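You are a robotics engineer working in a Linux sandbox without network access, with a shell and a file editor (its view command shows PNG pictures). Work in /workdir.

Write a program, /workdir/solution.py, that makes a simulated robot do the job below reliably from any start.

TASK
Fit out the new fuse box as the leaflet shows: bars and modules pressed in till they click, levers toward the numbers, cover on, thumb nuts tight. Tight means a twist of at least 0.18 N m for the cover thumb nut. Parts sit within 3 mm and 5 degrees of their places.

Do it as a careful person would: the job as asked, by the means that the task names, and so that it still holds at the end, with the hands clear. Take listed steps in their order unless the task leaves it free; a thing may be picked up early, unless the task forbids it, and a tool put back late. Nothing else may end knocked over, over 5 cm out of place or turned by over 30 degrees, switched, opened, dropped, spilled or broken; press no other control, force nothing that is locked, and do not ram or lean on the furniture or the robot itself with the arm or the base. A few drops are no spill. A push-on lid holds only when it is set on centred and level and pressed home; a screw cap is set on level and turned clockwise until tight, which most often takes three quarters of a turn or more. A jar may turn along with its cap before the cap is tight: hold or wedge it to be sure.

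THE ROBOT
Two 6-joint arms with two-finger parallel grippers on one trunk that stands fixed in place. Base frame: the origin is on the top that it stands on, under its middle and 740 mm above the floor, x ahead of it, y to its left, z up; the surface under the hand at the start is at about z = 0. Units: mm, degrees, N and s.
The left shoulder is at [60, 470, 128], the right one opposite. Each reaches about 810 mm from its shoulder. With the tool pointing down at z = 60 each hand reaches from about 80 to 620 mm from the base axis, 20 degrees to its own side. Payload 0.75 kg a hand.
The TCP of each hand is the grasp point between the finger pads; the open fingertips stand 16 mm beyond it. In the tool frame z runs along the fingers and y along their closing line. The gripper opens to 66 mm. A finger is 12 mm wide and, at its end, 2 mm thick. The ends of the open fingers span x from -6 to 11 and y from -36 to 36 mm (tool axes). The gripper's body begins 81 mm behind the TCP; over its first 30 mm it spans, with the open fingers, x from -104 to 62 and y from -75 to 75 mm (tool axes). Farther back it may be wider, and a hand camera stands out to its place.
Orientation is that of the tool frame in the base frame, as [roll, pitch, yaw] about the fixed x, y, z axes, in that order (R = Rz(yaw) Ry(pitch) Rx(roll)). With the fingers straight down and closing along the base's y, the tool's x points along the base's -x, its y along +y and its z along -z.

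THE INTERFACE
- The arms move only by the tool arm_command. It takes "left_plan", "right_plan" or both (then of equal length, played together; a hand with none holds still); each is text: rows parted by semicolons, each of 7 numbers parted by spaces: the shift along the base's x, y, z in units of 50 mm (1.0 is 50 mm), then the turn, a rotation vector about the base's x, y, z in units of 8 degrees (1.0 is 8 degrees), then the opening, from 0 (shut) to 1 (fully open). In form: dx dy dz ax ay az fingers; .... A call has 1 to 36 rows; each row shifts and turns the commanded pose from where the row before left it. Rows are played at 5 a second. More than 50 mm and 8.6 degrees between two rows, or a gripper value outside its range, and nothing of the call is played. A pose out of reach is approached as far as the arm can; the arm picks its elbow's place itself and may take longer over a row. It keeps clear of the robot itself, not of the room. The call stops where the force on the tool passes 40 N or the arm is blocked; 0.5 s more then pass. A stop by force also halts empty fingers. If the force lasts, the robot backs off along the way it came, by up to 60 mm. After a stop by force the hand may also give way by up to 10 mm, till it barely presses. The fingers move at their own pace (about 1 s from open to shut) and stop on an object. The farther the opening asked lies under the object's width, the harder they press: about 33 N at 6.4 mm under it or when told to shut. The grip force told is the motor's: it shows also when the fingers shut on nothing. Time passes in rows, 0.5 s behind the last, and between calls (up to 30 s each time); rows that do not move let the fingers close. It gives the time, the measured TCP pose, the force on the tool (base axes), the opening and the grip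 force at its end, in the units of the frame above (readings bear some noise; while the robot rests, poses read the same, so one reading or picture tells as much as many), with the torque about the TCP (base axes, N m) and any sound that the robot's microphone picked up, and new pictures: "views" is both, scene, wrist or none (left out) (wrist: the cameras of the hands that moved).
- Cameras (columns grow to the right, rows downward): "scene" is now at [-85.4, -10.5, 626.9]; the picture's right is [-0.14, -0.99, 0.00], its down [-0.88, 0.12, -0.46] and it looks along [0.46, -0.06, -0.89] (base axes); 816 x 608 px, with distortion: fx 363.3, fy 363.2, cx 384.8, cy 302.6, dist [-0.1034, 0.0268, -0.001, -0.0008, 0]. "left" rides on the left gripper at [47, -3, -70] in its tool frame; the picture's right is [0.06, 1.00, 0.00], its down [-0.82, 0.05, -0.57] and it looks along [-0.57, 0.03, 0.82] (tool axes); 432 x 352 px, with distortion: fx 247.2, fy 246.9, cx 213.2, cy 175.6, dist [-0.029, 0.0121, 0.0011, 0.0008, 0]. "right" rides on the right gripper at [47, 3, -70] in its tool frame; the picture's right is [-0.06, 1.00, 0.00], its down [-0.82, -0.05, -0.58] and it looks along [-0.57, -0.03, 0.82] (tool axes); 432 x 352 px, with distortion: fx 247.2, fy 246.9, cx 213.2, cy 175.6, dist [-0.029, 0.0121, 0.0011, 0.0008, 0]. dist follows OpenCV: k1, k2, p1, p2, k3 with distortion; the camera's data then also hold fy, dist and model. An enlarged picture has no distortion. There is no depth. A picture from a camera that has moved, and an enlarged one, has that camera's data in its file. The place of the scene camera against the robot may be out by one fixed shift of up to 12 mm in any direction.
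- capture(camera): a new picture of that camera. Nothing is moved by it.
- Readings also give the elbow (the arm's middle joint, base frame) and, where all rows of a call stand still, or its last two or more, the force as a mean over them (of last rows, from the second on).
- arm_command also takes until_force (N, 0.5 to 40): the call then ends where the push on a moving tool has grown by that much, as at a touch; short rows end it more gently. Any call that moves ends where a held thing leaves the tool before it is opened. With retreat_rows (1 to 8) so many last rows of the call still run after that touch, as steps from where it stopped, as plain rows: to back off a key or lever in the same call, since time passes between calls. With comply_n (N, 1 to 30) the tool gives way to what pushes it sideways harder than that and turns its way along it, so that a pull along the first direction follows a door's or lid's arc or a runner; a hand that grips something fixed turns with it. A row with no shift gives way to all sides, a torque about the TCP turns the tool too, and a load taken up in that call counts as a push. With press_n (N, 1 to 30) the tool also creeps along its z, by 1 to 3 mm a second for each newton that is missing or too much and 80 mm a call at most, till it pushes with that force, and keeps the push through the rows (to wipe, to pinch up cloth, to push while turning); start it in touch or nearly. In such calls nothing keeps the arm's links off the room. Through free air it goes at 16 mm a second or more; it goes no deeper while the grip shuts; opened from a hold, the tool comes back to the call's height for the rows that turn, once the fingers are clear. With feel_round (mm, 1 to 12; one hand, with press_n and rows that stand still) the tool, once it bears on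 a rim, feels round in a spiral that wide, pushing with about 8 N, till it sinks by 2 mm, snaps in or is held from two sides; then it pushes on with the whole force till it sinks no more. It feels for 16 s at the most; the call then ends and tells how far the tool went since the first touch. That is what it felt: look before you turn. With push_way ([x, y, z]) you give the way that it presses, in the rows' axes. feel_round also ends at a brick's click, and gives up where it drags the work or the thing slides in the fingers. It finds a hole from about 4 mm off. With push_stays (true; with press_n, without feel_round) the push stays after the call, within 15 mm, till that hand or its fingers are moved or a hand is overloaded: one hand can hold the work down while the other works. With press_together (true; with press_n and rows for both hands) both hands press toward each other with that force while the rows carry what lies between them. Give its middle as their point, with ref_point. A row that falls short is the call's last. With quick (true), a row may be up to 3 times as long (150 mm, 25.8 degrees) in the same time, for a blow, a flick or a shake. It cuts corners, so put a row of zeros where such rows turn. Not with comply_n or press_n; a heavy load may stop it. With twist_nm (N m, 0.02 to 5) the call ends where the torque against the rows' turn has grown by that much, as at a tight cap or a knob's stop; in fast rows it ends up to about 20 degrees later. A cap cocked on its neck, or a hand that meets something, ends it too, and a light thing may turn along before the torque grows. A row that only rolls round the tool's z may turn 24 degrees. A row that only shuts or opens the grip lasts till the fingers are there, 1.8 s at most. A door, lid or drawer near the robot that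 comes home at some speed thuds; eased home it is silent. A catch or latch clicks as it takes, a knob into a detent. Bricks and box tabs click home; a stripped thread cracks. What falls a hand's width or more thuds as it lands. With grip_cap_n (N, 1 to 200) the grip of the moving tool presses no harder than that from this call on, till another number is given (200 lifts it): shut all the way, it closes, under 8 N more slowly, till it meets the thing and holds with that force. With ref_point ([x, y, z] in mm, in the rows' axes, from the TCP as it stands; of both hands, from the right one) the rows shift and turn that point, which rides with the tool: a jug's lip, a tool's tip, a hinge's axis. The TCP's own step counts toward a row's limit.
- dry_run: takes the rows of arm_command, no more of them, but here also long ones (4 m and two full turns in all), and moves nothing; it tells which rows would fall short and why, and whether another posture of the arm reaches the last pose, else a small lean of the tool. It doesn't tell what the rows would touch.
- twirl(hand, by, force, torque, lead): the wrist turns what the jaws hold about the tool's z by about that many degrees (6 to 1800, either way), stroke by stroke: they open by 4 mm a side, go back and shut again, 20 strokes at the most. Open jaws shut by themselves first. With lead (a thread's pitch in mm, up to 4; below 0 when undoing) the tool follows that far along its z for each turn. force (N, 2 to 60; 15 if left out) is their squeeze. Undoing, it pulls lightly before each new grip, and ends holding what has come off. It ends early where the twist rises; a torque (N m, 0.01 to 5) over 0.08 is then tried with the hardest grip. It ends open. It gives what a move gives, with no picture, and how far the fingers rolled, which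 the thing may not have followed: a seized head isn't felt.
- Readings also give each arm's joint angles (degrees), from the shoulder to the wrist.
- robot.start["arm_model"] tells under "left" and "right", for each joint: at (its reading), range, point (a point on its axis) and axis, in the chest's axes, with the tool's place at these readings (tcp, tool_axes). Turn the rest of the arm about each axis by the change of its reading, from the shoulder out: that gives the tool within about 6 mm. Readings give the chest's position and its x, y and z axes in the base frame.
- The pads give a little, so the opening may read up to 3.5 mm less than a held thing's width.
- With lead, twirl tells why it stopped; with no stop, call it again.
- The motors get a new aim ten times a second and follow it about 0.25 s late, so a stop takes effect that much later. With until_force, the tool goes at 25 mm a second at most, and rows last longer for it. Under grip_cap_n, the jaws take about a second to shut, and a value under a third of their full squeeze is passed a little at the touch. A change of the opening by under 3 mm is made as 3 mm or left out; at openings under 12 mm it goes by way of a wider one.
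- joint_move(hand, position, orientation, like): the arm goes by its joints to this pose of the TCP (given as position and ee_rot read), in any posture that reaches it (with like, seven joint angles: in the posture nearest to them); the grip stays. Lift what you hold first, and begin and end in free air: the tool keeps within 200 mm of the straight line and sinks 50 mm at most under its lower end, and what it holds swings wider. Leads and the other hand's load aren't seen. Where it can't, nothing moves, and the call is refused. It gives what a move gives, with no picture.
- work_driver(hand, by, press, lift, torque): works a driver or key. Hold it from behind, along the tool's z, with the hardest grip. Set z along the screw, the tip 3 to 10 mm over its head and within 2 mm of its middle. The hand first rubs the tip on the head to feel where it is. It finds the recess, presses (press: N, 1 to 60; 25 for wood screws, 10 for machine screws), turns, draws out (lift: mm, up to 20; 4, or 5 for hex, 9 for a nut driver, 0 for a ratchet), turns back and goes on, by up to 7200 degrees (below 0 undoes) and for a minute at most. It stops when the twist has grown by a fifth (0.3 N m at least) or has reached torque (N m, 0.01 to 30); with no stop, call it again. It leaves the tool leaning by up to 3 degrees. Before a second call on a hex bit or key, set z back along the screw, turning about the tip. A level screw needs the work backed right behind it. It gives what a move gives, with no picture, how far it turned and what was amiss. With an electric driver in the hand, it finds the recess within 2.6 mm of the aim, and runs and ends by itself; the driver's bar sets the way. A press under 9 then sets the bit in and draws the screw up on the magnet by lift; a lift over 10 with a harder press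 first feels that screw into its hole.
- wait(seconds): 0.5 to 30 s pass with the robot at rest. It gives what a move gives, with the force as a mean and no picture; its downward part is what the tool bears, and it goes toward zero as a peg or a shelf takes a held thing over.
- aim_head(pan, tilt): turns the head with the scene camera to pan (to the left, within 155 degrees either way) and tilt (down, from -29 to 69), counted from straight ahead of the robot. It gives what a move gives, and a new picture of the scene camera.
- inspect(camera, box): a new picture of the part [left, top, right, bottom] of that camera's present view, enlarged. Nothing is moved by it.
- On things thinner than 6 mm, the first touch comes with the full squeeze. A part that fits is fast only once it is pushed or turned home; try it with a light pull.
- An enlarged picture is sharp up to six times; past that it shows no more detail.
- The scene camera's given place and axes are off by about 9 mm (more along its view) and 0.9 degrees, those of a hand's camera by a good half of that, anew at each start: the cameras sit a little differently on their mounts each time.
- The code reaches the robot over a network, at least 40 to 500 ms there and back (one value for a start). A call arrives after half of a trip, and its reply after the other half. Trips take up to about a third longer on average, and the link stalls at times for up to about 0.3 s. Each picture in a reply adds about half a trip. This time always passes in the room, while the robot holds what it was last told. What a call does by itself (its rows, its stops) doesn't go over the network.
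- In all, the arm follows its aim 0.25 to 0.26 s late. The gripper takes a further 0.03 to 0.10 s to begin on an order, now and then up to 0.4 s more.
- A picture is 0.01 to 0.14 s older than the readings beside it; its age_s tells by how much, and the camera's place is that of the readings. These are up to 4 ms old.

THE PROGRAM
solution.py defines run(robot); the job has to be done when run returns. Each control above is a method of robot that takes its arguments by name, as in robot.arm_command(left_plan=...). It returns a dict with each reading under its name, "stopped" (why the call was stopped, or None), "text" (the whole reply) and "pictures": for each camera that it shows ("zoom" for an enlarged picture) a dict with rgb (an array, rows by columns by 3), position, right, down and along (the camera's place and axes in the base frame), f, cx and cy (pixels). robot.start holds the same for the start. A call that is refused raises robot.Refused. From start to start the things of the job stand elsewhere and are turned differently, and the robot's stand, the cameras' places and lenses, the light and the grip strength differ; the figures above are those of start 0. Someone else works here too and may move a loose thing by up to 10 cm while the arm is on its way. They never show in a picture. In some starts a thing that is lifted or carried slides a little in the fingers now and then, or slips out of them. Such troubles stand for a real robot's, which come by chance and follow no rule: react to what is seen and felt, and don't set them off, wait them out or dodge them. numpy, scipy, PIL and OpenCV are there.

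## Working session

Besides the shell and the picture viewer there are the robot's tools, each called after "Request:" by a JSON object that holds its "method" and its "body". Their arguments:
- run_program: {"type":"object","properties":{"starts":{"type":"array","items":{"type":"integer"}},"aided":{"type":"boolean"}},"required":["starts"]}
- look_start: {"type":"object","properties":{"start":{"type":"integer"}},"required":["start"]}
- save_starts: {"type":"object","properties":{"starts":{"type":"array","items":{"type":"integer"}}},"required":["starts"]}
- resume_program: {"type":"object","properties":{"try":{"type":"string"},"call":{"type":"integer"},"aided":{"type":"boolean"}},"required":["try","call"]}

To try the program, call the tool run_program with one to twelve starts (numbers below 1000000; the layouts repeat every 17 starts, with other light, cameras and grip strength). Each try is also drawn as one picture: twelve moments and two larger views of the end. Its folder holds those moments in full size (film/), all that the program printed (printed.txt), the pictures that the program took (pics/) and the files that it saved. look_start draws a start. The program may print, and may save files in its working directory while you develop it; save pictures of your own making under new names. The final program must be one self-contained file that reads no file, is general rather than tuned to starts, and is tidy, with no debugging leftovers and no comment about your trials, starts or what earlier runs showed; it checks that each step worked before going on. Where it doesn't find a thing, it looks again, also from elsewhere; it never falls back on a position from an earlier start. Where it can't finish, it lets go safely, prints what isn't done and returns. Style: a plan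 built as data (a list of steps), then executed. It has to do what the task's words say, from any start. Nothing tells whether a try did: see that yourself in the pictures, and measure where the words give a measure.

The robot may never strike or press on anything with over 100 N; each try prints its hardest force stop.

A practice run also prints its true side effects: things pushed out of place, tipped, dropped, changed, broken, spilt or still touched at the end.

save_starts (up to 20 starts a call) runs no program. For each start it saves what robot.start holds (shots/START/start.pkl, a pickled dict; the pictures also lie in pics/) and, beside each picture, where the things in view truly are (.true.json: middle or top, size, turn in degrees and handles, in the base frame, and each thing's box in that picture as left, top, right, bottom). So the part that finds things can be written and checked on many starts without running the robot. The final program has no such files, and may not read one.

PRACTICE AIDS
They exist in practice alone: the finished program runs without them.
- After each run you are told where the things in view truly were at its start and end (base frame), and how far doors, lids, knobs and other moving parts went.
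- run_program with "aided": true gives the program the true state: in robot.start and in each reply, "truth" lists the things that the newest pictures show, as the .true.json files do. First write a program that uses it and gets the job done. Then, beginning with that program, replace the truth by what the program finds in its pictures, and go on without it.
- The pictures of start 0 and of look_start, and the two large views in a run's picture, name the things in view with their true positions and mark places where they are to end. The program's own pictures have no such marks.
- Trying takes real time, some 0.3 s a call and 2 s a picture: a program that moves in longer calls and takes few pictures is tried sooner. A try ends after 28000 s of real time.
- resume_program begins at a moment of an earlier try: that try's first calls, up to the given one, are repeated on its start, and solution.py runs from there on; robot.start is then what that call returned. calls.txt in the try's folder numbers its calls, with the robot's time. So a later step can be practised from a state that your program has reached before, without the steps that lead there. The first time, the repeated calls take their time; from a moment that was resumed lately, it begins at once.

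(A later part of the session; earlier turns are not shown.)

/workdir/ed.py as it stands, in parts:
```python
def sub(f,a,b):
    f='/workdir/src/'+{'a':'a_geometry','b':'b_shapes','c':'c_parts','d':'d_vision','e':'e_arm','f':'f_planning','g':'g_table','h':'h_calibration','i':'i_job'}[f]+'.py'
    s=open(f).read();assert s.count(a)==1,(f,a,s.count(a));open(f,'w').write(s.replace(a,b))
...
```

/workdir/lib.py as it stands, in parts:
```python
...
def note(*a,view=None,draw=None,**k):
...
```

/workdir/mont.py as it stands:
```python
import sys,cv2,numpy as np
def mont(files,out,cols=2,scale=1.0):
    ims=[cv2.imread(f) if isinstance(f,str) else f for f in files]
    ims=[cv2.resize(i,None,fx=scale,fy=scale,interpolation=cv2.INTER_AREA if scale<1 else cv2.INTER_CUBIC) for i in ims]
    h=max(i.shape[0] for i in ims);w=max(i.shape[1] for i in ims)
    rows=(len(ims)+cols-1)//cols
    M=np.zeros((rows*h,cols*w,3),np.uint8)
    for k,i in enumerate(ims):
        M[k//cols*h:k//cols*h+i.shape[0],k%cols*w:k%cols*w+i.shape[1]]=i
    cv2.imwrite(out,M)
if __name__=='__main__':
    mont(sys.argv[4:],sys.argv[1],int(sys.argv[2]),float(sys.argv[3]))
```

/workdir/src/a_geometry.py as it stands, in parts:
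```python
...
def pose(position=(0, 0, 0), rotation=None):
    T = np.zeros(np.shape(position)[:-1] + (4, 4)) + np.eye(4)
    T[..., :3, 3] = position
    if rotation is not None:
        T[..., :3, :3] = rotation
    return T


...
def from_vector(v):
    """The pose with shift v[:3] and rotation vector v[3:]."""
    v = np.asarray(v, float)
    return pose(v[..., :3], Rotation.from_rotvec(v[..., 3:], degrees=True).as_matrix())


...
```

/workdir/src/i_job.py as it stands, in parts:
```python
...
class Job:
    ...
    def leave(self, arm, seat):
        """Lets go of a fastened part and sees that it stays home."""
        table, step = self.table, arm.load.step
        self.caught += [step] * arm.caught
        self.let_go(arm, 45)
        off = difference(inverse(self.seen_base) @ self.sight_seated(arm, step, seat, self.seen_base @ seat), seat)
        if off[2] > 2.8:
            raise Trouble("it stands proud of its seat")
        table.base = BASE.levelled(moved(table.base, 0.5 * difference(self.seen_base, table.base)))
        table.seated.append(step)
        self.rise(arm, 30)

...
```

```bash
cd /workdir && cat lib.py dev_drop.py dev_full.py ed.py lg lga u3.py
```

```text
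"""dev: load the sources into one namespace"""
import os;os.environ['OPENBLAS_NUM_THREADS']='1'
import glob,pickle,time,sys
for f in sorted(glob.glob('/workdir/src/*.py')): exec(compile(open(f).read(),f,'exec'))
from mont import mont
cv2.setNumThreads(1)
np.set_printoptions(suppress=True,linewidth=2000,precision=2)
def draw(view,things,scale=2,crop=None,others=(),r=12):
    im=cv2.resize(view.rgb[:,:,::-1],None,fx=scale,fy=scale,interpolation=cv2.INTER_CUBIC)
    for k,(sh,T) in enumerate(things):
        o=Outline(view,sh,T,[t for t in things if t[1] is not T]+list(others),5000)
        for u,v in (o.pixels+0.5)*scale-0.5: cv2.circle(im,(int(u*16),int(v*16)),r,[(255,0,255),(0,255,0),(255,128,0),(0,0,255)][k%4],-1,cv2.LINE_AA,4)
    if crop is not None:
        sh,T=things[0];uv=view.project(apply(T,sh.vertices))*scale;a=np.maximum(uv.min(0)-crop,0).astype(int);b=(uv.max(0)+crop).astype(int)
        im=im[a[1]:b[1],a[0]:b[0]]
    return im
def oldlog(s): return pickle.load(open(sorted(glob.glob(f'/workdir/runs/0[01]?_start{s}/log.pkl'))[-1],'rb'))
KINDS={s.name:s.kind for s in PLAN}
TN={'neutral terminal bar':['neutral bar'],'earth terminal bar':['earth bar'],'main switch':['main switch'],'earth leakage switch':['earth leakage switch'],'blank module':['blank module'],'fuse box cover':['cover'],
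    'circuit breaker':[c+' breaker' for c in ('yellow','blue','orange','green','purple')],'cover thumb nut':['first thumb nut','second thumb nut'],'fuse box base':['base'],'fuse box leaflet':['leaflet']}
KINDS['base']=BASE;KINDS['leaflet']=LEAFLET
def truth_poses(truth):
    out={};cnt={}
    for t in truth:
        if t['name'] not in TN: continue
        k=cnt.get(t['name'],0);cnt[t['name']]=k+1;n=TN[t['name']][k];kind=KINDS[n];x,y,z=t['centre'];yaw=t['yaw']
        if t['tilt']<45: T=shift(x,y,t['foot_top_z'][0])@turn(2,yaw)
        elif 'bar' in n: T=shift(x,y,z)@turn(2,yaw)@turn(0,90)@shift(z=-11.5)
        else: T=shift(x,y,z)@turn(2,yaw+180)@turn(1,-90)@shift(z=-t['size'][2]/2)
        out[n]=T
    return out
class FakeRobot:
    def __init__(s,n):
        d=glob.glob(f'/workdir/runs/01[23]_start{n}')[0];s.S=pickle.load(open(d+'/survey.pkl','rb'));s.start=s.S['start'];s.big=cv2.imread(d+'/big.jpg')[:,:,::-1];s.n=0
        s.arms=[Arm(s,h) for h in('left','right')]
        for a in s.arms: a.reply=s.S['reply']
        s.truth=truth_poses(s.start['truth'])
    def inspect(s,camera,box):
        s.n+=1
        if box[2]-box[0]>800: return {'pictures':{'zoom':s.S['full']}}
        c=s.start['pictures']['scene'];Kb=s.S['Kb'];l,t,r,b=box
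        p=cv2.undistortPoints(np.array([[[l,t],[r,t],[l,b],[r,b]]],float),np.array([[c['f'],0,c['cx']],[0,c['f'],c['cy']],[0,0,1]]),c['dist'],P=Kb)[:,0] if 0 else cv2.undistortPoints(np.array([[l,t],[r,t],[l,b],[r,b]],float)[:,None],np.array([[c['f'],0,c['cx']],[0,c['f'],c['cy']],[0,0,1]]),c['dist'],P=Kb)[:,0]
        lo,hi=p.min(0),p.max(0);k=816/(hi-lo)[0]
        im=cv2.warpAffine(s.big,np.array([[k,0,-lo[0]*k],[0,k,-lo[1]*k]]),(816,606))
        return {'pictures':{'zoom':dict(s.S['full'],rgb=im,f=Kb[0,0]*k,cx=(Kb[0,2]-lo[0])*k,cy=(Kb[1,2]-lo[1])*k)}}
SURV=[34,36,38,40,41,42,44,47,48,50]
NOTE={'n':0,'robot':None,'quiet':False}
def note(*a,view=None,draw=None,**k):
    NOTE['n']+=1;r=NOTE['robot']
    line=' '.join(('%.2f'%x if isinstance(x,float) else str(np.round(x,1)) if isinstance(x,np.ndarray) else str(x)) for x in a)
    if r is None:
        if not NOTE['quiet']: print(line)
        return
    with open('log.txt','a') as f: f.write('%d c%d t%.0f %s\n'%(NOTE['n'],r.calls,r.time,line))
    if view is not None:
        cv2.imwrite('n%04d.jpg'%NOTE['n'],globals()['draw'](view,draw or [],2,r=12),[cv2.IMWRITE_JPEG_QUALITY,85])
        pickle.dump(dict(png=cv2.imencode('.png',view.rgb)[1],f=view.f,centre=view.centre,T=view.T,poses=[T for _,T in draw or []]),open('n%04d.pkl'%NOTE['n'],'wb'))
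def noted(path):
    d=pickle.load(open(path,'rb'));v=View(dict(rgb=cv2.imdecode(d['png'],1),f=d['f'],cx=d['centre'][0],cy=d['centre'][1]),d['T']);return v,d['poses']
class Spy:
    """counts calls, keeps truth"""
    def __init__(s,robot): s._r=robot;s.calls=0;s.time=robot.start.get('time_s',0);s.start=robot.start;s.Refused=robot.Refused;NOTE['robot']=s
    def __getattr__(s,n):
        def call(**k):
            out=getattr(s._r,n)(**k);s.calls+=1;s.time=out.get('time_s',s.time)
            if 'text' in out and n!='inspect':
                with open('replies.txt','a') as f: f.write('c%d %s %s\n%s\n'%(s.calls,n,{a:(b if not isinstance(b,str) else b.count(';')+1) for a,b in k.items()},out['text']))
            return out
        return call
    def truth(s,cam='scene'): return truth_poses(s.capture(camera=cam).get('truth',[]))
def save(job,tag):
    t=job.table;r=NOTE['robot']
    S=dict(arms=[dict(offsets=a.offsets,shoulder=a.shoulder,mount=a.mount,read_mount=a.read_mount,opening=a.opening,lead=a.lead,reply={k:v for k,v in a.reply.items() if k!='pictures'},
        caught=a.caught,load=a.load and (PLAN.index(a.load.step),vars(a.load.grip),a.load.in_hand)) for a in job.arms],start=r.start,
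        table=dict(correction=t.correction,base=t.base,leaflets=t.leaflets,clutter=t.clutter,pan=t.pan,tilt=t.tilt,pans=t.pans),loose={PLAN.index(s):T for s,T in t.loose.items()},seated=[PLAN.index(s) for s in t.seated],
        calls=r.calls,seen_base=getattr(job,'seen_base',None))
    pickle.dump(S,open(f'state_{tag}.pkl','wb'));note('STATE',tag,'call',r.calls)
def restore(robot,path):
    S=pickle.load(open(path,'rb'));robot.start=S['start'];robot.calls=S['calls'];job=Job(robot)
    for a,d in zip(job.arms,S['arms']):
        a.__dict__.update(d)
        if d['load']: st=PLAN[d['load'][0]];a.load=Load(st,Grip(**d['load'][1]),d['load'][2],st.kind.shape)
    job.table.__dict__.update(S['table']);job.table.loose={PLAN[k]:T for k,T in S['loose'].items()};job.table.seated=[PLAN[k] for k in S['seated']];job.seen_base=S['seen_base']
    return job
import sys; sys.path.insert(0,'/workdir')
from lib import *
import traceback,resource
class DropJob(Job):
    """dev: lets each part fall once, somewhere on its way"""
    dropped=[]
    def approach(self,arm,seat):
        st=arm.load.step;t=self.table
        if st not in self.dropped:
            self.dropped.append(st);rng=np.random.default_rng()
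            for _ in range(50):
                off=rng.uniform((-130,-110,0),(130,110,50))*(0.3 if st.kind is COVER else 1)
                T=moved(t.base@shift(*off)@raised(seat,st.fastening.over+12+(20 if st.kind.shape.high[2]<30 else 0)),np.r_[0,0,0,rng.normal(0,1,3)*((12,12,25) if st.kind is not COVER else (3,3,8))])
                tool=T@inverse(arm.load.in_hand)
                if joint_margin(joints_for(arm.shoulder,tool))>5 and t.room().round(T[None],st.kind.shape.cloud)[0][0]>8: break
            self.hover(arm,tool[None],t.room());arm.set_opening(66);arm.play(arm.still(3));arm.set_opening(0)
            tr=[(x['name'],x['centre'],x['tilt']) for x in self.robot.capture(camera='scene').get('truth',[]) if st.name in TN.get(x['name'],[]) and size(np.array(x['centre'][:2])-T[:2,3])<200]
            note('DROP',st.name,off,tr if len(tr)<3 else [x for x in tr if abs(x[1][2]-61)>1.5 or x[2]>3])
            raise Trouble('dropped')
        return super().approach(arm,seat)
    def look_again(self,step,caught):
        save(self,'pre%d'%NOTE['robot'].calls)
        super().look_again(step,caught)
def run(robot):
    robot=Spy(robot);t0=time.time()
    try:
        job=DropJob(robot);job.prepare();save(job,'prep')
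        for k,st in enumerate(PLAN):
            job.carry_out(st);save(job,str(k))
            t=robot.truth()
            if 'base' in t and st.name in t: note('TRUTH',st.name,difference(inverse(t['base'])@t[st.name],st.seat),t['base'][:2,3])
        job.finish();print('DONE')
    except Exception: note('FAILED',traceback.format_exc());print(traceback.format_exc()[-200:])
    print('cpu %.0f real %.0f MB %d'%(time.process_time(),time.time()-t0,resource.getrusage(0).ru_maxrss//1000))
import sys; sys.path.insert(0,'/workdir')
from lib import *
import traceback
def run(robot):
    robot=Spy(robot);t0=time.time()
    try:
        job=Job(robot);job.prepare();save(job,'prep')
        for k,st in enumerate(PLAN):
            job.carry_out(st);save(job,str(k))
            t=robot.truth()
            if 'base' in t and st.name in t: note('TRUTH',st.name,difference(inverse(t['base'])@t[st.name],st.seat),t['base'][:2,3])
        park(job.arms,job.table.room());print('DONE cpu %.0f real %.0f'%(time.process_time(),time.time()-t0))
    except Exception: note('FAILED',traceback.format_exc());print(traceback.format_exc()[-400:])
def sub(f,a,b):
    f='/workdir/src/'+{'a':'a_geometry','b':'b_shapes','c':'c_parts','d':'d_vision','e':'e_arm','f':'f_planning','g':'g_table','h':'h_calibration','i':'i_job'}[f]+'.py'
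    s=open(f).read();assert s.count(a)==1,(f,a,s.count(a));open(f,'w').write(s.replace(a,b))
def between(f,a,b,new):
    """replaces from the start of a up to (not including) b"""
    f='/workdir/src/'+{'a':'a_geometry','b':'b_shapes','c':'c_parts','d':'d_vision','e':'e_arm','f':'f_planning','g':'g_table','h':'h_calibration','i':'i_job'}[f]+'.py'
    s=open(f).read();assert s.count(a)==1,(f,a,s.count(a));i=s.index(a);j=len(s) if b is None else s.index(b,i+1);open(f,'w').write(s[:i]+new+s[j:])
#!/bin/bash
# lg run [from] [to] : brief log
awk -v a=${2:-0} -v b=${3:-999999} '$1>=a && $1<=b && $4!="load" && $4!="base" && $4!="calibration" && $4!="find" && $4!="survey" && $4!="at" && $4!="loose" && $4!="calibrated" && $1 ~ /^[0-9]+$/' /workdir/runs/$1/log.txt | cut -c1-170
#!/bin/bash
awk -v a=${2:-0} -v b=${3:-999999} '$1>=a && $1<=b && $1 ~ /^[0-9]+$/' /workdir/runs/$1/log.txt | cut -c1-170
import lib
from lib import *
NOTE['quiet']=True
par=eval(sys.argv[1]);lib.DAMP,lib.SOFT,lib.LEVEL,lib.SLOPE,lib.THIN=par
sc=[];lib.note=lambda *a,**k: sc.append(a[1:]) if a[0]=='find' else None
for s in SURV:
    r=FakeRobot(s);t=Table(r,r.arms);t.view=t.look();t0=time.time();P=r.truth;sc.clear()
    f=t.find(BASE,effort=2);out='%d base %.2f %.0f '%(s,f.quality,size(difference(f.T,P['base'])[3:]))
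    t.correction=inverse(t.view.T)@P['base']@inverse(f.T)@t.view.T;t.base=P['base'];t.view=t.look()
    t.find_leaflets();t.find_parts(PLAN)
    for st in PLAN:
        if st not in t.loose: out+=st.name+' NONE; ';continue
        d=min([difference(t.loose[st]@turn(2,y),P[n]) for y in st.kind.symmetries for n in P if KINDS[n] is st.kind],key=size)
        if size(d[:3])>8 or (size(d[3:])>4 and st.kind is not NUT): out+=st.name+' %d/%d; '%(size(d[:3]),size(d[3:]))
    print(par,out,len(t.leaflets),'low',sorted((round(float(x[1]),2),x[0]) for x in sc)[:3],'%.0fs'%(time.time()-t0),flush=True)
```

```bash
cd /workdir && cat > /tmp/e1.py <<'EOF'
from ed import *
sub('a','''    return pose(v[..., :3], Rotation.from_rotvec(v[..., 3:], degrees=True).as_matrix())''','''    rotation = Rotation.from_rotvec(v[..., 3:].reshape(-1, 3), degrees=True).as_matrix()
    return pose(v[..., :3], rotation.reshape(*v.shape[:-1], 3, 3))''')
sub('i','if off[2] > 2.8:','if off[2] > 3.6:')
EOF
PYTHONPATH=. python /tmp/e1.py && timeout 560 python u3.py '(0,0,0,0,0)'
```

```text
(0, 0, 0, 0, 0) 34 base 0.42 0  1 low [(0.42, 'steel'), (0.46, 'green'), (0.47, 'purple')] 27s
(0, 0, 0, 0, 0) 36 base 0.40 0  3 low [(0.4, 'green'), (0.4, 'steel'), (0.4, 'yellow')] 22s
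(0, 0, 0, 0, 0) 38 base 0.43 1  2 low [(0.42, 'yellow'), (0.43, 'steel'), (0.47, 'dark')] 22s
(0, 0, 0, 0, 0) 40 base 0.41 1  2 low [(0.21, 'purple'), (0.34, 'white'), (0.34, 'yellow')] 28s
(0, 0, 0, 0, 0) 41 base 0.41 1  2 low [(0.41, 'steel'), (0.43, 'yellow'), (0.45, 'green')] 23s
(0, 0, 0, 0, 0) 42 base 0.43 1 earth leakage switch NONE;  3 low [(0.05, 'dark'), (0.11, 'dark'), (0.11, 'dark')] 30s
(0, 0, 0, 0, 0) 44 base 0.51 1  2 low [(0.44, 'yellow'), (0.46, 'dark'), (0.47, 'white')] 21s
(0, 0, 0, 0, 0) 47 base 0.42 1  2 low [(0.38, 'yellow'), (0.41, 'blue'), (0.42, 'steel')] 23s
(0, 0, 0, 0, 0) 48 base 0.40 2  2 low [(0.4, 'steel'), (0.44, 'dark'), (0.44, 'green')] 24s
(0, 0, 0, 0, 0) 50 base 0.36 2  2 low [(0.36, 'steel'), (0.42, 'green'), (0.43, 'orange')] 24s
```

```bash
cd /workdir && cat > build.py <<'EOF'
"""dev: joins src/*.py into a self-contained program, without the note(...) calls"""
import ast,glob,sys
text=''.join(open(f).read() for f in sorted(glob.glob('/workdir/src/*.py')))
drop=set()
for node in ast.walk(ast.parse(text)):
    if isinstance(node,ast.Expr) and isinstance(node.value,ast.Call) and getattr(node.value.func,'id','')=='note':
        drop|=set(range(node.lineno,node.end_lineno+1))
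lines=[l for k,l in enumerate(text.splitlines(),1) if k not in drop and not l.rstrip().endswith('# dev')]
out='\n'.join(lines)+'\n'
ast.parse(out);assert 'note(' not in out
open(sys.argv[1] if len(sys.argv)>1 else '/workdir/solution.py','w').write(out)
print(len(lines),'lines; longest',max(map(len,lines)))
EOF
python build.py /tmp/built.py && python -m pyflakes /tmp/built.py 2>&1 | head; cp -r src old/src_030; cp dev_drop.py solution.py
```

```text
2031 lines; longest 138
python3.13: No module named pyflakes
```

Request:
{"method": "run_program", "body": {"starts": [19,57,59,63], "aided": true}}

```text
start 19: the program ran to its end; ended at 1283 s after 922 calls; force stops 0; side effects: none; picture: runs/030_start19/film.png
truly, at the start (base frame, mm): fuse box base middle [246.0, -49.0, 42.0], turned -83.0 degrees; fuse box cover middle [236.0, 257.0, 31.0], turned 37.0 degrees; neutral terminal bar middle [472.0, 241.0, 7.0], turned -132.0 degrees; earth terminal bar middle [496.0, 314.0, 7.0], turned -5.0 degrees; main switch middle [455.0, -331.0, 18.0], turned -174.0 degrees; earth leakage switch middle [167.0, -260.0, 18.0], turned -3.0 degrees; circuit breaker middle [318.0, -323.0, 37.0], turned -113.0 degrees; circuit breaker middle [305.0, -234.0, 37.0], turned -96.0 degrees; circuit breaker middle [261.0, -467.0, 37.0], turned -75.0 degrees; circuit breaker middle [265.0, -275.0, 37.0], turned -90.0 degrees; circuit breaker middle [222.0, -405.0, 37.0], turned -79.0 degrees; blank module middle [380.0, -451.0, 9.0], turned 31.0 degrees; cover thumb nut middle [431.0, 91.0, 9.0], turned -120.0 degrees; cover thumb nut middle [395.0, 13.0, 9.0], turned 178.0 degrees; fuse box leaflet middle [578.0, -19.0, 133.0], turned -90.0 degrees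; line cleat middle [370.0, 425.0, 13.0], turned -84.0 degrees
truly, at the end (base frame, mm): fuse box base middle [246.0, -49.0, 42.0], turned -83.0 degrees; fuse box cover middle [139.0, 241.0, 31.0], turned 36.0 degrees; neutral terminal bar middle [301.0, 4.0, 48.0], turned 97.0 degrees; earth terminal bar middle [313.0, -87.0, 48.0], turned -83.0 degrees; main switch middle [219.0, -79.0, 47.0], turned 7.0 degrees; earth leakage switch middle [167.0, -260.0, 18.0], turned -3.0 degrees; circuit breaker middle [318.0, -323.0, 37.0], turned -113.0 degrees; circuit breaker middle [305.0, -234.0, 37.0], turned -96.0 degrees; circuit breaker middle [261.0, -467.0, 37.0], turned -75.0 degrees; circuit breaker middle [265.0, -275.0, 37.0], turned -90.0 degrees; circuit breaker middle [222.0, -405.0, 37.0], turned -79.0 degrees; blank module middle [380.0, -451.0, 9.0], turned 31.0 degrees; cover thumb nut middle [431.0, 91.0, 9.0], turned -120.0 degrees; cover thumb nut middle [395.0, 13.0, 9.0], turned 178.0 degrees; gearbox leaflet middle [509.0, -775.0, 133.0], turned -90.0 degrees; gearbox cover middle [230.0, -751.0, 53.0], turned -90.0 degrees

    ~~~~~~~~~~~~~^^^^
  File "/workdir/src/i_job.py", line 396, in carry_out
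    raise Trouble(f"the {step.name} is not fitted: {reason}")
lib.Trouble: the main switch is not fitted: it is not found

cpu 449 real 1859 MB 993

start 57: the program ran to its end; ended at 546 s after 498 calls; force stops 0; side effects: none; picture: runs/030_start57/film.png
truly, at the start (base frame, mm): fuse box base middle [231.0, -258.0, 42.0], turned 94.0 degrees; fuse box cover middle [180.0, 66.0, 31.0], turned -179.0 degrees; neutral terminal bar middle [367.0, -31.0, 7.0], turned -8.0 degrees; earth terminal bar middle [375.0, 88.0, 7.0], turned 144.0 degrees; main switch middle [401.0, -629.0, 18.0], turned -1.0 degrees; earth leakage switch middle [386.0, -514.0, 18.0], turned -167.0 degrees; circuit breaker middle [267.0, -520.0, 37.0], turned -89.0 degrees; circuit breaker middle [239.0, -437.0, 37.0], turned -92.0 degrees; circuit breaker middle [154.0, -647.0, 37.0], turned -79.0 degrees; circuit breaker middle [281.0, -476.0, 37.0], turned -90.0 degrees; circuit breaker middle [208.0, -553.0, 37.0], turned -90.0 degrees; blank module middle [257.0, -634.0, 9.0], turned 70.0 degrees; cover thumb nut middle [135.0, -67.0, 9.0], turned 24.0 degrees; cover thumb nut middle [392.0, -410.0, 9.0], turned -122.0 degrees; wing nut middle [380.0, 400.0, 11.0], turned -78.0 degrees; wing nut middle [440.0, 370.0, 11.0], turned -70.0 degrees
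truly, at the end (base frame, mm): fuse box base middle [231.0, -258.0, 42.0], turned 94.0 degrees; fuse box cover middle [180.0, 66.0, 31.0], turned -179.0 degrees; neutral terminal bar middle [173.0, -309.0, 48.0], turned -86.0 degrees; earth terminal bar middle [203.0, -304.0, 40.0], turned -88.0 degrees; main switch middle [401.0, -629.0, 18.0], turned -1.0 degrees; earth leakage switch middle [386.0, -514.0, 18.0], turned -167.0 degrees; circuit breaker middle [267.0, -520.0, 37.0], turned -89.0 degrees; circuit breaker middle [239.0, -437.0, 37.0], turned -92.0 degrees; circuit breaker middle [154.0, -647.0, 37.0], turned -79.0 degrees; circuit breaker middle [281.0, -476.0, 37.0], turned -90.0 degrees; circuit breaker middle [208.0, -553.0, 37.0], turned -90.0 degrees; blank module middle [257.0, -634.0, 9.0], turned 70.0 degrees; cover thumb nut middle [135.0, -67.0, 9.0], turned 24.0 degrees; cover thumb nut middle [392.0, -410.0, 9.0], turned -122.0 degrees; fuse box leaflet middle [553.0, -205.0, 133.0], turned -97.0 degrees; pulley bracket leaflet middle [589.0, 600.0, 133.0], turned -90.0 degrees
~~~~~~~~^^^^
  File "/workdir/src/i_job.py", line 396, in carry_out
    raise Trouble(f"the {step.name} is not fitted: {reason}")
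lib.Trouble: the earth bar is not fitted: it is not where it was seen

cpu 186 real 876 MB 963

start 59: the program ran to its end; ended at 1841 s after 1321 calls; force stops 0; side effects: none; picture: runs/030_start59/film.png
truly, at the start (base frame, mm): fuse box base middle [239.0, 56.0, 42.0], turned -89.0 degrees; fuse box cover middle [271.0, 342.0, 31.0], turned -91.0 degrees; neutral terminal bar middle [407.0, 288.0, 7.0], turned -113.0 degrees; earth terminal bar middle [425.0, 411.0, 7.0], turned 10.0 degrees; main switch middle [356.0, -336.0, 18.0], turned -166.0 degrees; earth leakage switch middle [436.0, -43.0, 18.0], turned 14.0 degrees; circuit breaker middle [272.0, -224.0, 37.0], turned -99.0 degrees; circuit breaker middle [329.0, -137.0, 37.0], turned -84.0 degrees; circuit breaker middle [154.0, -248.0, 37.0], turned -98.0 degrees; circuit breaker middle [331.0, -178.0, 37.0], turned -89.0 degrees; circuit breaker middle [155.0, -174.0, 37.0], turned -59.0 degrees; blank module middle [441.0, -146.0, 9.0], turned 66.0 degrees; cover thumb nut middle [447.0, -279.0, 9.0], turned -17.0 degrees; cover thumb nut middle [382.0, 114.0, 9.0], turned 21.0 degrees; fuse box leaflet middle [589.0, 95.0, 133.0], turned -90.0 degrees; stripped gear middle [220.0, -460.0, 10.0], turned -90.0 degrees
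truly, at the end (base frame, mm): fuse box base middle [239.0, 56.0, 42.0], turned -89.0 degrees; fuse box cover middle [286.0, 374.0, 31.0], turned -91.0 degrees; neutral terminal bar middle [299.0, 103.0, 48.0], turned 91.0 degrees; earth terminal bar middle [301.0, 11.0, 48.0], turned -89.0 degrees; main switch middle [237.0, 128.0, 61.0], turned -89.0 degrees; earth leakage switch middle [211.0, 58.0, 48.0], turned 1.0 degrees; circuit breaker middle [272.0, -224.0, 37.0], turned -99.0 degrees; circuit breaker middle [329.0, -137.0, 37.0], turned -84.0 degrees; circuit breaker middle [154.0, -248.0, 37.0], turned -98.0 degrees; circuit breaker middle [331.0, -178.0, 37.0], turned -89.0 degrees; circuit breaker middle [155.0, -174.0, 37.0], turned -59.0 degrees; blank module middle [441.0, -146.0, 9.0], turned 66.0 degrees; cover thumb nut middle [447.0, -279.0, 9.0], turned -17.0 degrees; cover thumb nut middle [351.0, 139.0, 9.0], turned 109.0 degrees; gearbox leaflet middle [509.0, -675.0, 133.0], turned -90.0 degrees; gearbox thumb nut middle [270.0, -652.0, 53.0], turned -90.0 degrees
^
  File "/workdir/src/i_job.py", line 396, in carry_out
    raise Trouble(f"the {step.name} is not fitted: {reason}")
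lib.Trouble: the earth leakage switch is not fitted: it is not where it was seen

cpu 555 real 2539 MB 1292

start 63: the program ran to its end; ended at 1268 s after 1260 calls; force stops 0; side effects: none; picture: runs/030_start63/film.png
truly, at the start (base frame, mm): fuse box base middle [257.0, 66.0, 42.0], turned -91.0 degrees; fuse box cover middle [307.0, 355.0, 31.0], turned -90.0 degrees; neutral terminal bar middle [467.0, 396.0, 7.0], turned 21.0 degrees; earth terminal bar middle [416.0, 72.0, 7.0], turned -104.0 degrees; main switch middle [420.0, -163.0, 18.0], turned 94.0 degrees; earth leakage switch middle [443.0, -320.0, 18.0], turned 37.0 degrees; circuit breaker middle [288.0, -228.0, 37.0], turned -88.0 degrees; circuit breaker middle [244.0, -124.0, 37.0], turned -92.0 degrees; circuit breaker middle [213.0, -366.0, 37.0], turned -89.0 degrees; circuit breaker middle [311.0, -186.0, 37.0], turned -94.0 degrees; circuit breaker middle [289.0, -321.0, 37.0], turned -96.0 degrees; blank module middle [42.0, -215.0, 9.0], turned -136.0 degrees; cover thumb nut middle [396.0, -41.0, 9.0], turned 24.0 degrees; cover thumb nut middle [177.0, 295.0, 9.0], turned 30.0 degrees; fuse box leaflet middle [576.0, 127.0, 133.0], turned -90.0 degrees; stripped gear middle [220.0, -460.0, 10.0], turned -90.0 degrees
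truly, at the end (base frame, mm): fuse box base middle [257.0, 66.0, 42.0], turned -91.0 degrees; fuse box cover middle [307.0, 355.0, 31.0], turned -90.0 degrees; neutral terminal bar middle [319.0, 111.0, 48.0], turned -90.0 degrees; earth terminal bar middle [318.0, 19.0, 48.0], turned 89.0 degrees; main switch middle [225.0, 47.0, 66.0], turned -95.0 degrees; earth leakage switch middle [443.0, -320.0, 18.0], turned 37.0 degrees; circuit breaker middle [288.0, -228.0, 37.0], turned -88.0 degrees; circuit breaker middle [244.0, -124.0, 37.0], turned -92.0 degrees; circuit breaker middle [213.0, -366.0, 37.0], turned -89.0 degrees; circuit breaker middle [311.0, -186.0, 37.0], turned -94.0 degrees; circuit breaker middle [289.0, -321.0, 37.0], turned -96.0 degrees; blank module middle [42.0, -215.0, 9.0], turned -136.0 degrees; cover thumb nut middle [396.0, -41.0, 9.0], turned 24.0 degrees; cover thumb nut middle [177.0, 295.0, 9.0], turned 30.0 degrees; gearbox leaflet middle [509.0, -675.0, 133.0], turned -90.0 degrees; gearbox thumb nut middle [270.0, -652.0, 53.0], turned -90.0 degrees

    ~~~~~~~~~~~~~^^^^
  File "/workdir/src/i_job.py", line 396, in carry_out
    raise Trouble(f"the {step.name} is not fitted: {reason}")
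lib.Trouble: the main switch is not fitted: it is not found

cpu 521 real 2174 MB 1004
```

```bash
cd /workdir; for s in 19 57; do echo == $s; grep -E "DROP|stray|seat\?|TROUBLE|TRUTH|again| leg |follow" runs/030_start$s/log.txt | cut -c1-200 | head -70; done
```

```text
== 19
52 c109 t194 leg neutral bar left 39 23.97 False False [417.3 233.9   0. ] [0. 0. 1.]
66 c135 t241 leg neutral bar left 1 1.75 True False [304.6   7.9  35.5] [0. 0. 1.]
77 c152 t267 DROP neutral bar [ 37.2 -82.4  12.8] [('neutral terminal bar', [186.0, -70.0, 36.0], 0)]
78 c152 t267 TROUBLE neutral bar dropped
81 c157 t275 follow True [0. 0. 0. 0. 0. 0.]
82 c158 t275 seat? neutral bar 0.07 [-1.5 -1.7  0.  -4.6 -0.2 -0.2]
98 c187 t275 stray neutral bar 0.49 2 43 [187.8 -66.8  25. ] [ 0. -0.  1.]
99 c187 t275 again -3.30 []
100 c187 t275 leg neutral bar right 40 14.80 False False [  98.7 -173.7    0. ] [0. 0. 1.]
114 c213 t357 leg neutral bar right 1 1.60 True False [304.6   7.9  35.5] [0. 0. 1.]
155 c251 t407 TRUTH neutral bar [  0.1  -0.6   0.5   0.    0.  180. ] [246. -49.]
156 c251 t407 leg earth bar left 2 36.97 False False [392.9 316.8   7. ] [0. 1. 0.]
170 c280 t453 leg earth bar left 37 24.25 False False [415.4 260.3   0. ] [0. 0. 1.]
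184 c303 t489 leg earth bar left 12 10.28 True False [317.2 -82.9  35.5] [0. 0. 1.]
195 c320 t514 DROP earth bar [-91.1  -4.7   4.1] [('earth terminal bar', [231.0, -69.0, 38.0], 87)]
196 c320 t514 TROUBLE earth bar dropped
199 c325 t522 follow True [0. 0. 0. 0. 0. 0.]
200 c326 t522 seat? earth bar 0.08 [-1.1  2.2  2.6  2.5 -1.7 -1.2]
215 c348 t522 stray earth bar 0.67 2 17 [231.5 -77.5  39.3] [ 0.2 -1.  -0. ]
216 c348 t522 again -3.30 []
217 c348 t522 leg earth bar right 48 22.96 False False [  83.7 -185.3    0. ] [0. 0. 1.]
231 c371 t587 leg earth bar right 0 1.17 True False [317.2 -82.9  35.5] [0. 0. 1.]
281 c416 t642 TRUTH earth bar [-0.1  0.3  0.5  0.   0.   0. ] [246. -49.]
282 c416 t642 leg main switch right 22 28.50 False False [ 487.2 -320.6   17.6] [1. 0. 0.]
296 c438 t674 leg main switch right 15 16.24 False False [ 439.3 -317.6    0. ] [0. 0. 1.]
310 c460 t712 leg main switch right 1 2.09 True False [240.4  25.9  23.3] [0. 0. 1.]
321 c480 t741 DROP main switch [55.4 21.4 26.5] [('main switch', [219.0, -79.0, 47.0], 100)]
322 c480 t741 TROUBLE main switch dropped
325 c484 t748 follow True [0. 0. 0. 0. 0. 0.]
326 c485 t748 seat? main switch 0.06 [ 5.7 -0.1  5.4 -1.1  0.9  0.2]
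340 c513 t748 stray main switch 0.25 2 26 [ 157.3 -109.2  104.1] [-0.4 -0.3 -0.8]
341 c513 t748 again -3.30 ['main switch']
345 c528 t785 stray main switch 0.26 2 23 [ 171.7 -124.1  120.7] [ 0.4 -0.7 -0.6]
346 c528 t785 again 42.00 ['main switch']
350 c541 t805 stray main switch 0.25 2 30 [160.4 -98.3  95.4] [-0.4 -0.5 -0.7]
351 c541 t805 again -42.00 ['main switch']
352 c541 t805 TROUBLE main switch it is not found
355 c544 t824 follow True [0. 0. 0. 0. 0. 0.]
356 c545 t824 seat? main switch 0.06 [ 5.2 -2.6 -4.1 -0.1  1.7  0.5]
370 c572 t824 stray main switch 0.26 2 29 [162.5 -98.4  92.1] [-0.4 -0.6 -0.7]
371 c572 t824 again -3.30 ['main switch']
375 c585 t860 stray main switch 0.26 2 26 [ 162.4 -108.4   97.7] [-0.3 -0.4 -0.8]
376 c585 t860 again 42.00 ['main switch']
380 c602 t878 stray main switch 0.25 2 29 [ 163.1 -118.6   95.3] [ 0.4 -0.4 -0.8]
381 c602 t878 again -42.00 ['main switch']
382 c602 t878 TROUBLE main switch it is not found
385 c605 t898 follow True [0. 0. 0. 0. 0. 0.]
386 c606 t898 seat? main switch 0.06 [ 5.7  0.2  5.  -1.   0.9  0.2]
400 c634 t898 stray main switch 0.27 2 30 [ 165.6 -119.3   92.1] [ 0.4 -0.2 -0.9]
401 c634 t898 again -3.30 ['main switch']
405 c648 t934 stray main switch 0.26 2 25 [ 156.  -104.2  109.1] [-0.3 -0.4 -0.8]
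406 c648 t934 again 42.00 ['main switch']
410 c663 t952 stray main switch 0.26 2 34 [ 162.4 -112.8   95.3] [-0.4 -0.2 -0.9]
411 c663 t952 again -42.00 ['main switch']
412 c663 t952 TROUBLE main switch it is not found
415 c666 t972 follow True [0. 0. 0. 0. 0. 0.]
416 c667 t972 seat? main switch 0.05 [ 4.8  1.   4.  -0.8  2.1  0.1]
430 c700 t972 stray main switch 0.25 2 40 [151.8 -23.2  94.3] [-0.4 -0.6 -0.7]
431 c700 t972 again -3.30 ['main switch']
435 c712 t1013 stray main switch 0.26 2 32 [ 161.7 -117.5  104.1] [ 0.4 -0.3 -0.9]
436 c712 t1013 again 42.00 ['main switch']
440 c729 t1031 stray main switch 0.22 2 26 [ 165.9 -119.2   90. ] [ 0.4 -0.4 -0.8]
441 c729 t1031 again -42.00 ['main switch']
442 c729 t1031 TROUBLE main switch it is not found
445 c732 t1051 follow True [0. 0. 0. 0. 0. 0.]
446 c733 t1051 seat? main switch 0.05 [ 4.1  1.   4.8  0.8  2.5 -0.4]
460 c761 t1051 stray main switch 0.26 2 32 [ 160.4 -104.2   99.1] [-0.4 -0.4 -0.8]
461 c761 t1051 again -3.30 ['main switch']
465 c775 t1088 stray main switch 0.26 2 28 [152.7  -6.8  90.2] [ 0.4  0.5 -0.8]
466 c775 t1088 again 42.00 ['main switch']
== 57
52 c107 t154 leg neutral bar right 34 21.64 False False [  73.1 -215.9    0. ] [0. 0. 1.]
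66 c131 t190 leg neutral bar right 1 0.41 True False [ 168.3 -305.9   35.5] [0. 0. 1.]
77 c148 t212 DROP neutral bar [70.8 59.1 47.8] [('neutral terminal bar', [27.0, -265.0, 7.0], 90)]
78 c148 t212 TROUBLE neutral bar dropped
81 c152 t217 follow True [0. 0. 0. 0. 0. 0.]
82 c153 t217 seat? neutral bar 0.03 [ 2.3 -0.1 -0.6  1.2  0.1 -1. ]
96 c173 t217 again -31.90 []
97 c173 t217 leg neutral bar right 34 24.50 False False [  74.  -241.6    0. ] [0. 0. 1.]
111 c196 t261 leg neutral bar right 1 0.35 True False [ 168.3 -305.9   35.5] [0. 0. 1.]
155 c239 t304 TRUTH neutral bar [ -0.8  -0.2   0.5   0.    0.  180. ] [ 231. -258.]
156 c239 t304 leg earth bar left 3 31.21 False False [150.  219.7   7. ] [0. 1. 0.]
170 c262 t335 leg earth bar left 37 17.25 False False [357.  -21.1   0. ] [0. 0. 1.]
184 c286 t369 leg earth bar right 1 1.61 True False [ 162.4 -214.3   35.5] [0. 0. 1.]
195 c308 t401 DROP earth bar [-87.5 -46.2  25.1] [('earth terminal bar', [203.0, -304.0, 40.0], 90)]
196 c308 t401 TROUBLE earth bar dropped
199 c312 t406 follow True [0. 0. 0. 0. 0. 0.]
200 c313 t406 seat? earth bar 0.06 [1.8 0.3 0.2 2.2 0.1 0.1]
215 c335 t406 stray earth bar 0.41 1 6 [ 193.8 -303.1   59.1] [-0.3 -0.3 -0.9]
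216 c335 t406 again -31.90 []
217 c335 t406 TROUBLE earth bar no grip brings it toward its seat
220 c337 t406 follow True [0. 0. 0. 0. 0. 0.]
221 c338 t406 seat? earth bar 0.03 [ 1.3 -1.2  0.2 -1.5  0.6 -0.1]
236 c359 t406 stray earth bar 0.48 1 9 [ 212.8 -311.4   40.3] [ 0.3 -0.8 -0.4]
237 c359 t406 again -31.90 []
238 c359 t406 TROUBLE earth bar no grip brings it toward its seat
241 c361 t406 follow True [0. 0. 0. 0. 0. 0.]
242 c362 t406 seat? earth bar 0.04 [ 0.6 -0.2  2.1  3.9  0.4 -0.1]
257 c382 t406 stray earth bar 0.38 1 9 [ 189.8 -286.3   61.4] [-0.8  0.5 -0.3]
258 c382 t406 again -31.90 []
259 c382 t406 leg earth bar right 26 32.47 False False [381.4 -44.8   7. ] [0. 1. 0.]
261 c384 t456 TROUBLE earth bar it is not where it was seen
264 c388 t461 follow True [0. 0. 0. 0. 0. 0.]
265 c389 t461 seat? earth bar 0.06 [1.7 0.5 0.6 2.1 0.2 0. ]
280 c410 t461 stray earth bar 0.41 1 7 [ 189.1 -284.    66.7] [ 0.8 -0.4 -0.5]
281 c410 t461 again -31.90 []
282 c410 t461 leg earth bar right 23 38.14 False False [ 458.7 -551.7    7. ] [ 0. -1.  0.]
284 c412 t480 leg earth bar right ('spare', 23) 49.08 False False [333.9 113.8   7. ] [ 0. -1.  0.]
286 c414 t484 TROUBLE earth bar it is not where it was seen
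289 c418 t490 follow True [0. 0. 0. 0. 0. 0.]
290 c419 t490 seat? earth bar 0.06 [1.7 0.3 0.1 2.2 0.1 0.1]
305 c447 t490 stray earth bar 0.49 1 8 [ 214.9 -308.1   35.7] [ 0.1 -0.9 -0.4]
306 c447 t490 again -31.90 []
307 c447 t490 TROUBLE earth bar no grip brings it toward its seat
310 c449 t490 follow True [0. 0. 0. 0. 0. 0.]
311 c450 t490 seat? earth bar 0.05 [ 1.9  0.3  0.3  2.  -0.3  0.1]
326 c472 t490 stray earth bar 0.49 1 7 [ 213.6 -307.7   37.7] [ 0.2 -0.9 -0.4]
327 c472 t490 again -31.90 []
328 c472 t490 TROUBLE earth bar no grip brings it toward its seat
331 c474 t490 follow True [0. 0. 0. 0. 0. 0.]
332 c475 t490 seat? earth bar 0.04 [ 0.8 -0.5  1.5  4.  -0.2  0.2]
347 c496 t490 stray earth bar 0.43 1 8 [ 189.1 -284.1   66.6] [ 0.7 -0.4 -0.6]
348 c496 t490 again -31.90 []
349 c496 t490 leg earth bar right 23 41.28 False False [ 503.6 -566.2    7. ] [ 0. -1.  0.]
351 c498 t546 TROUBLE earth bar it is not where it was seen
```

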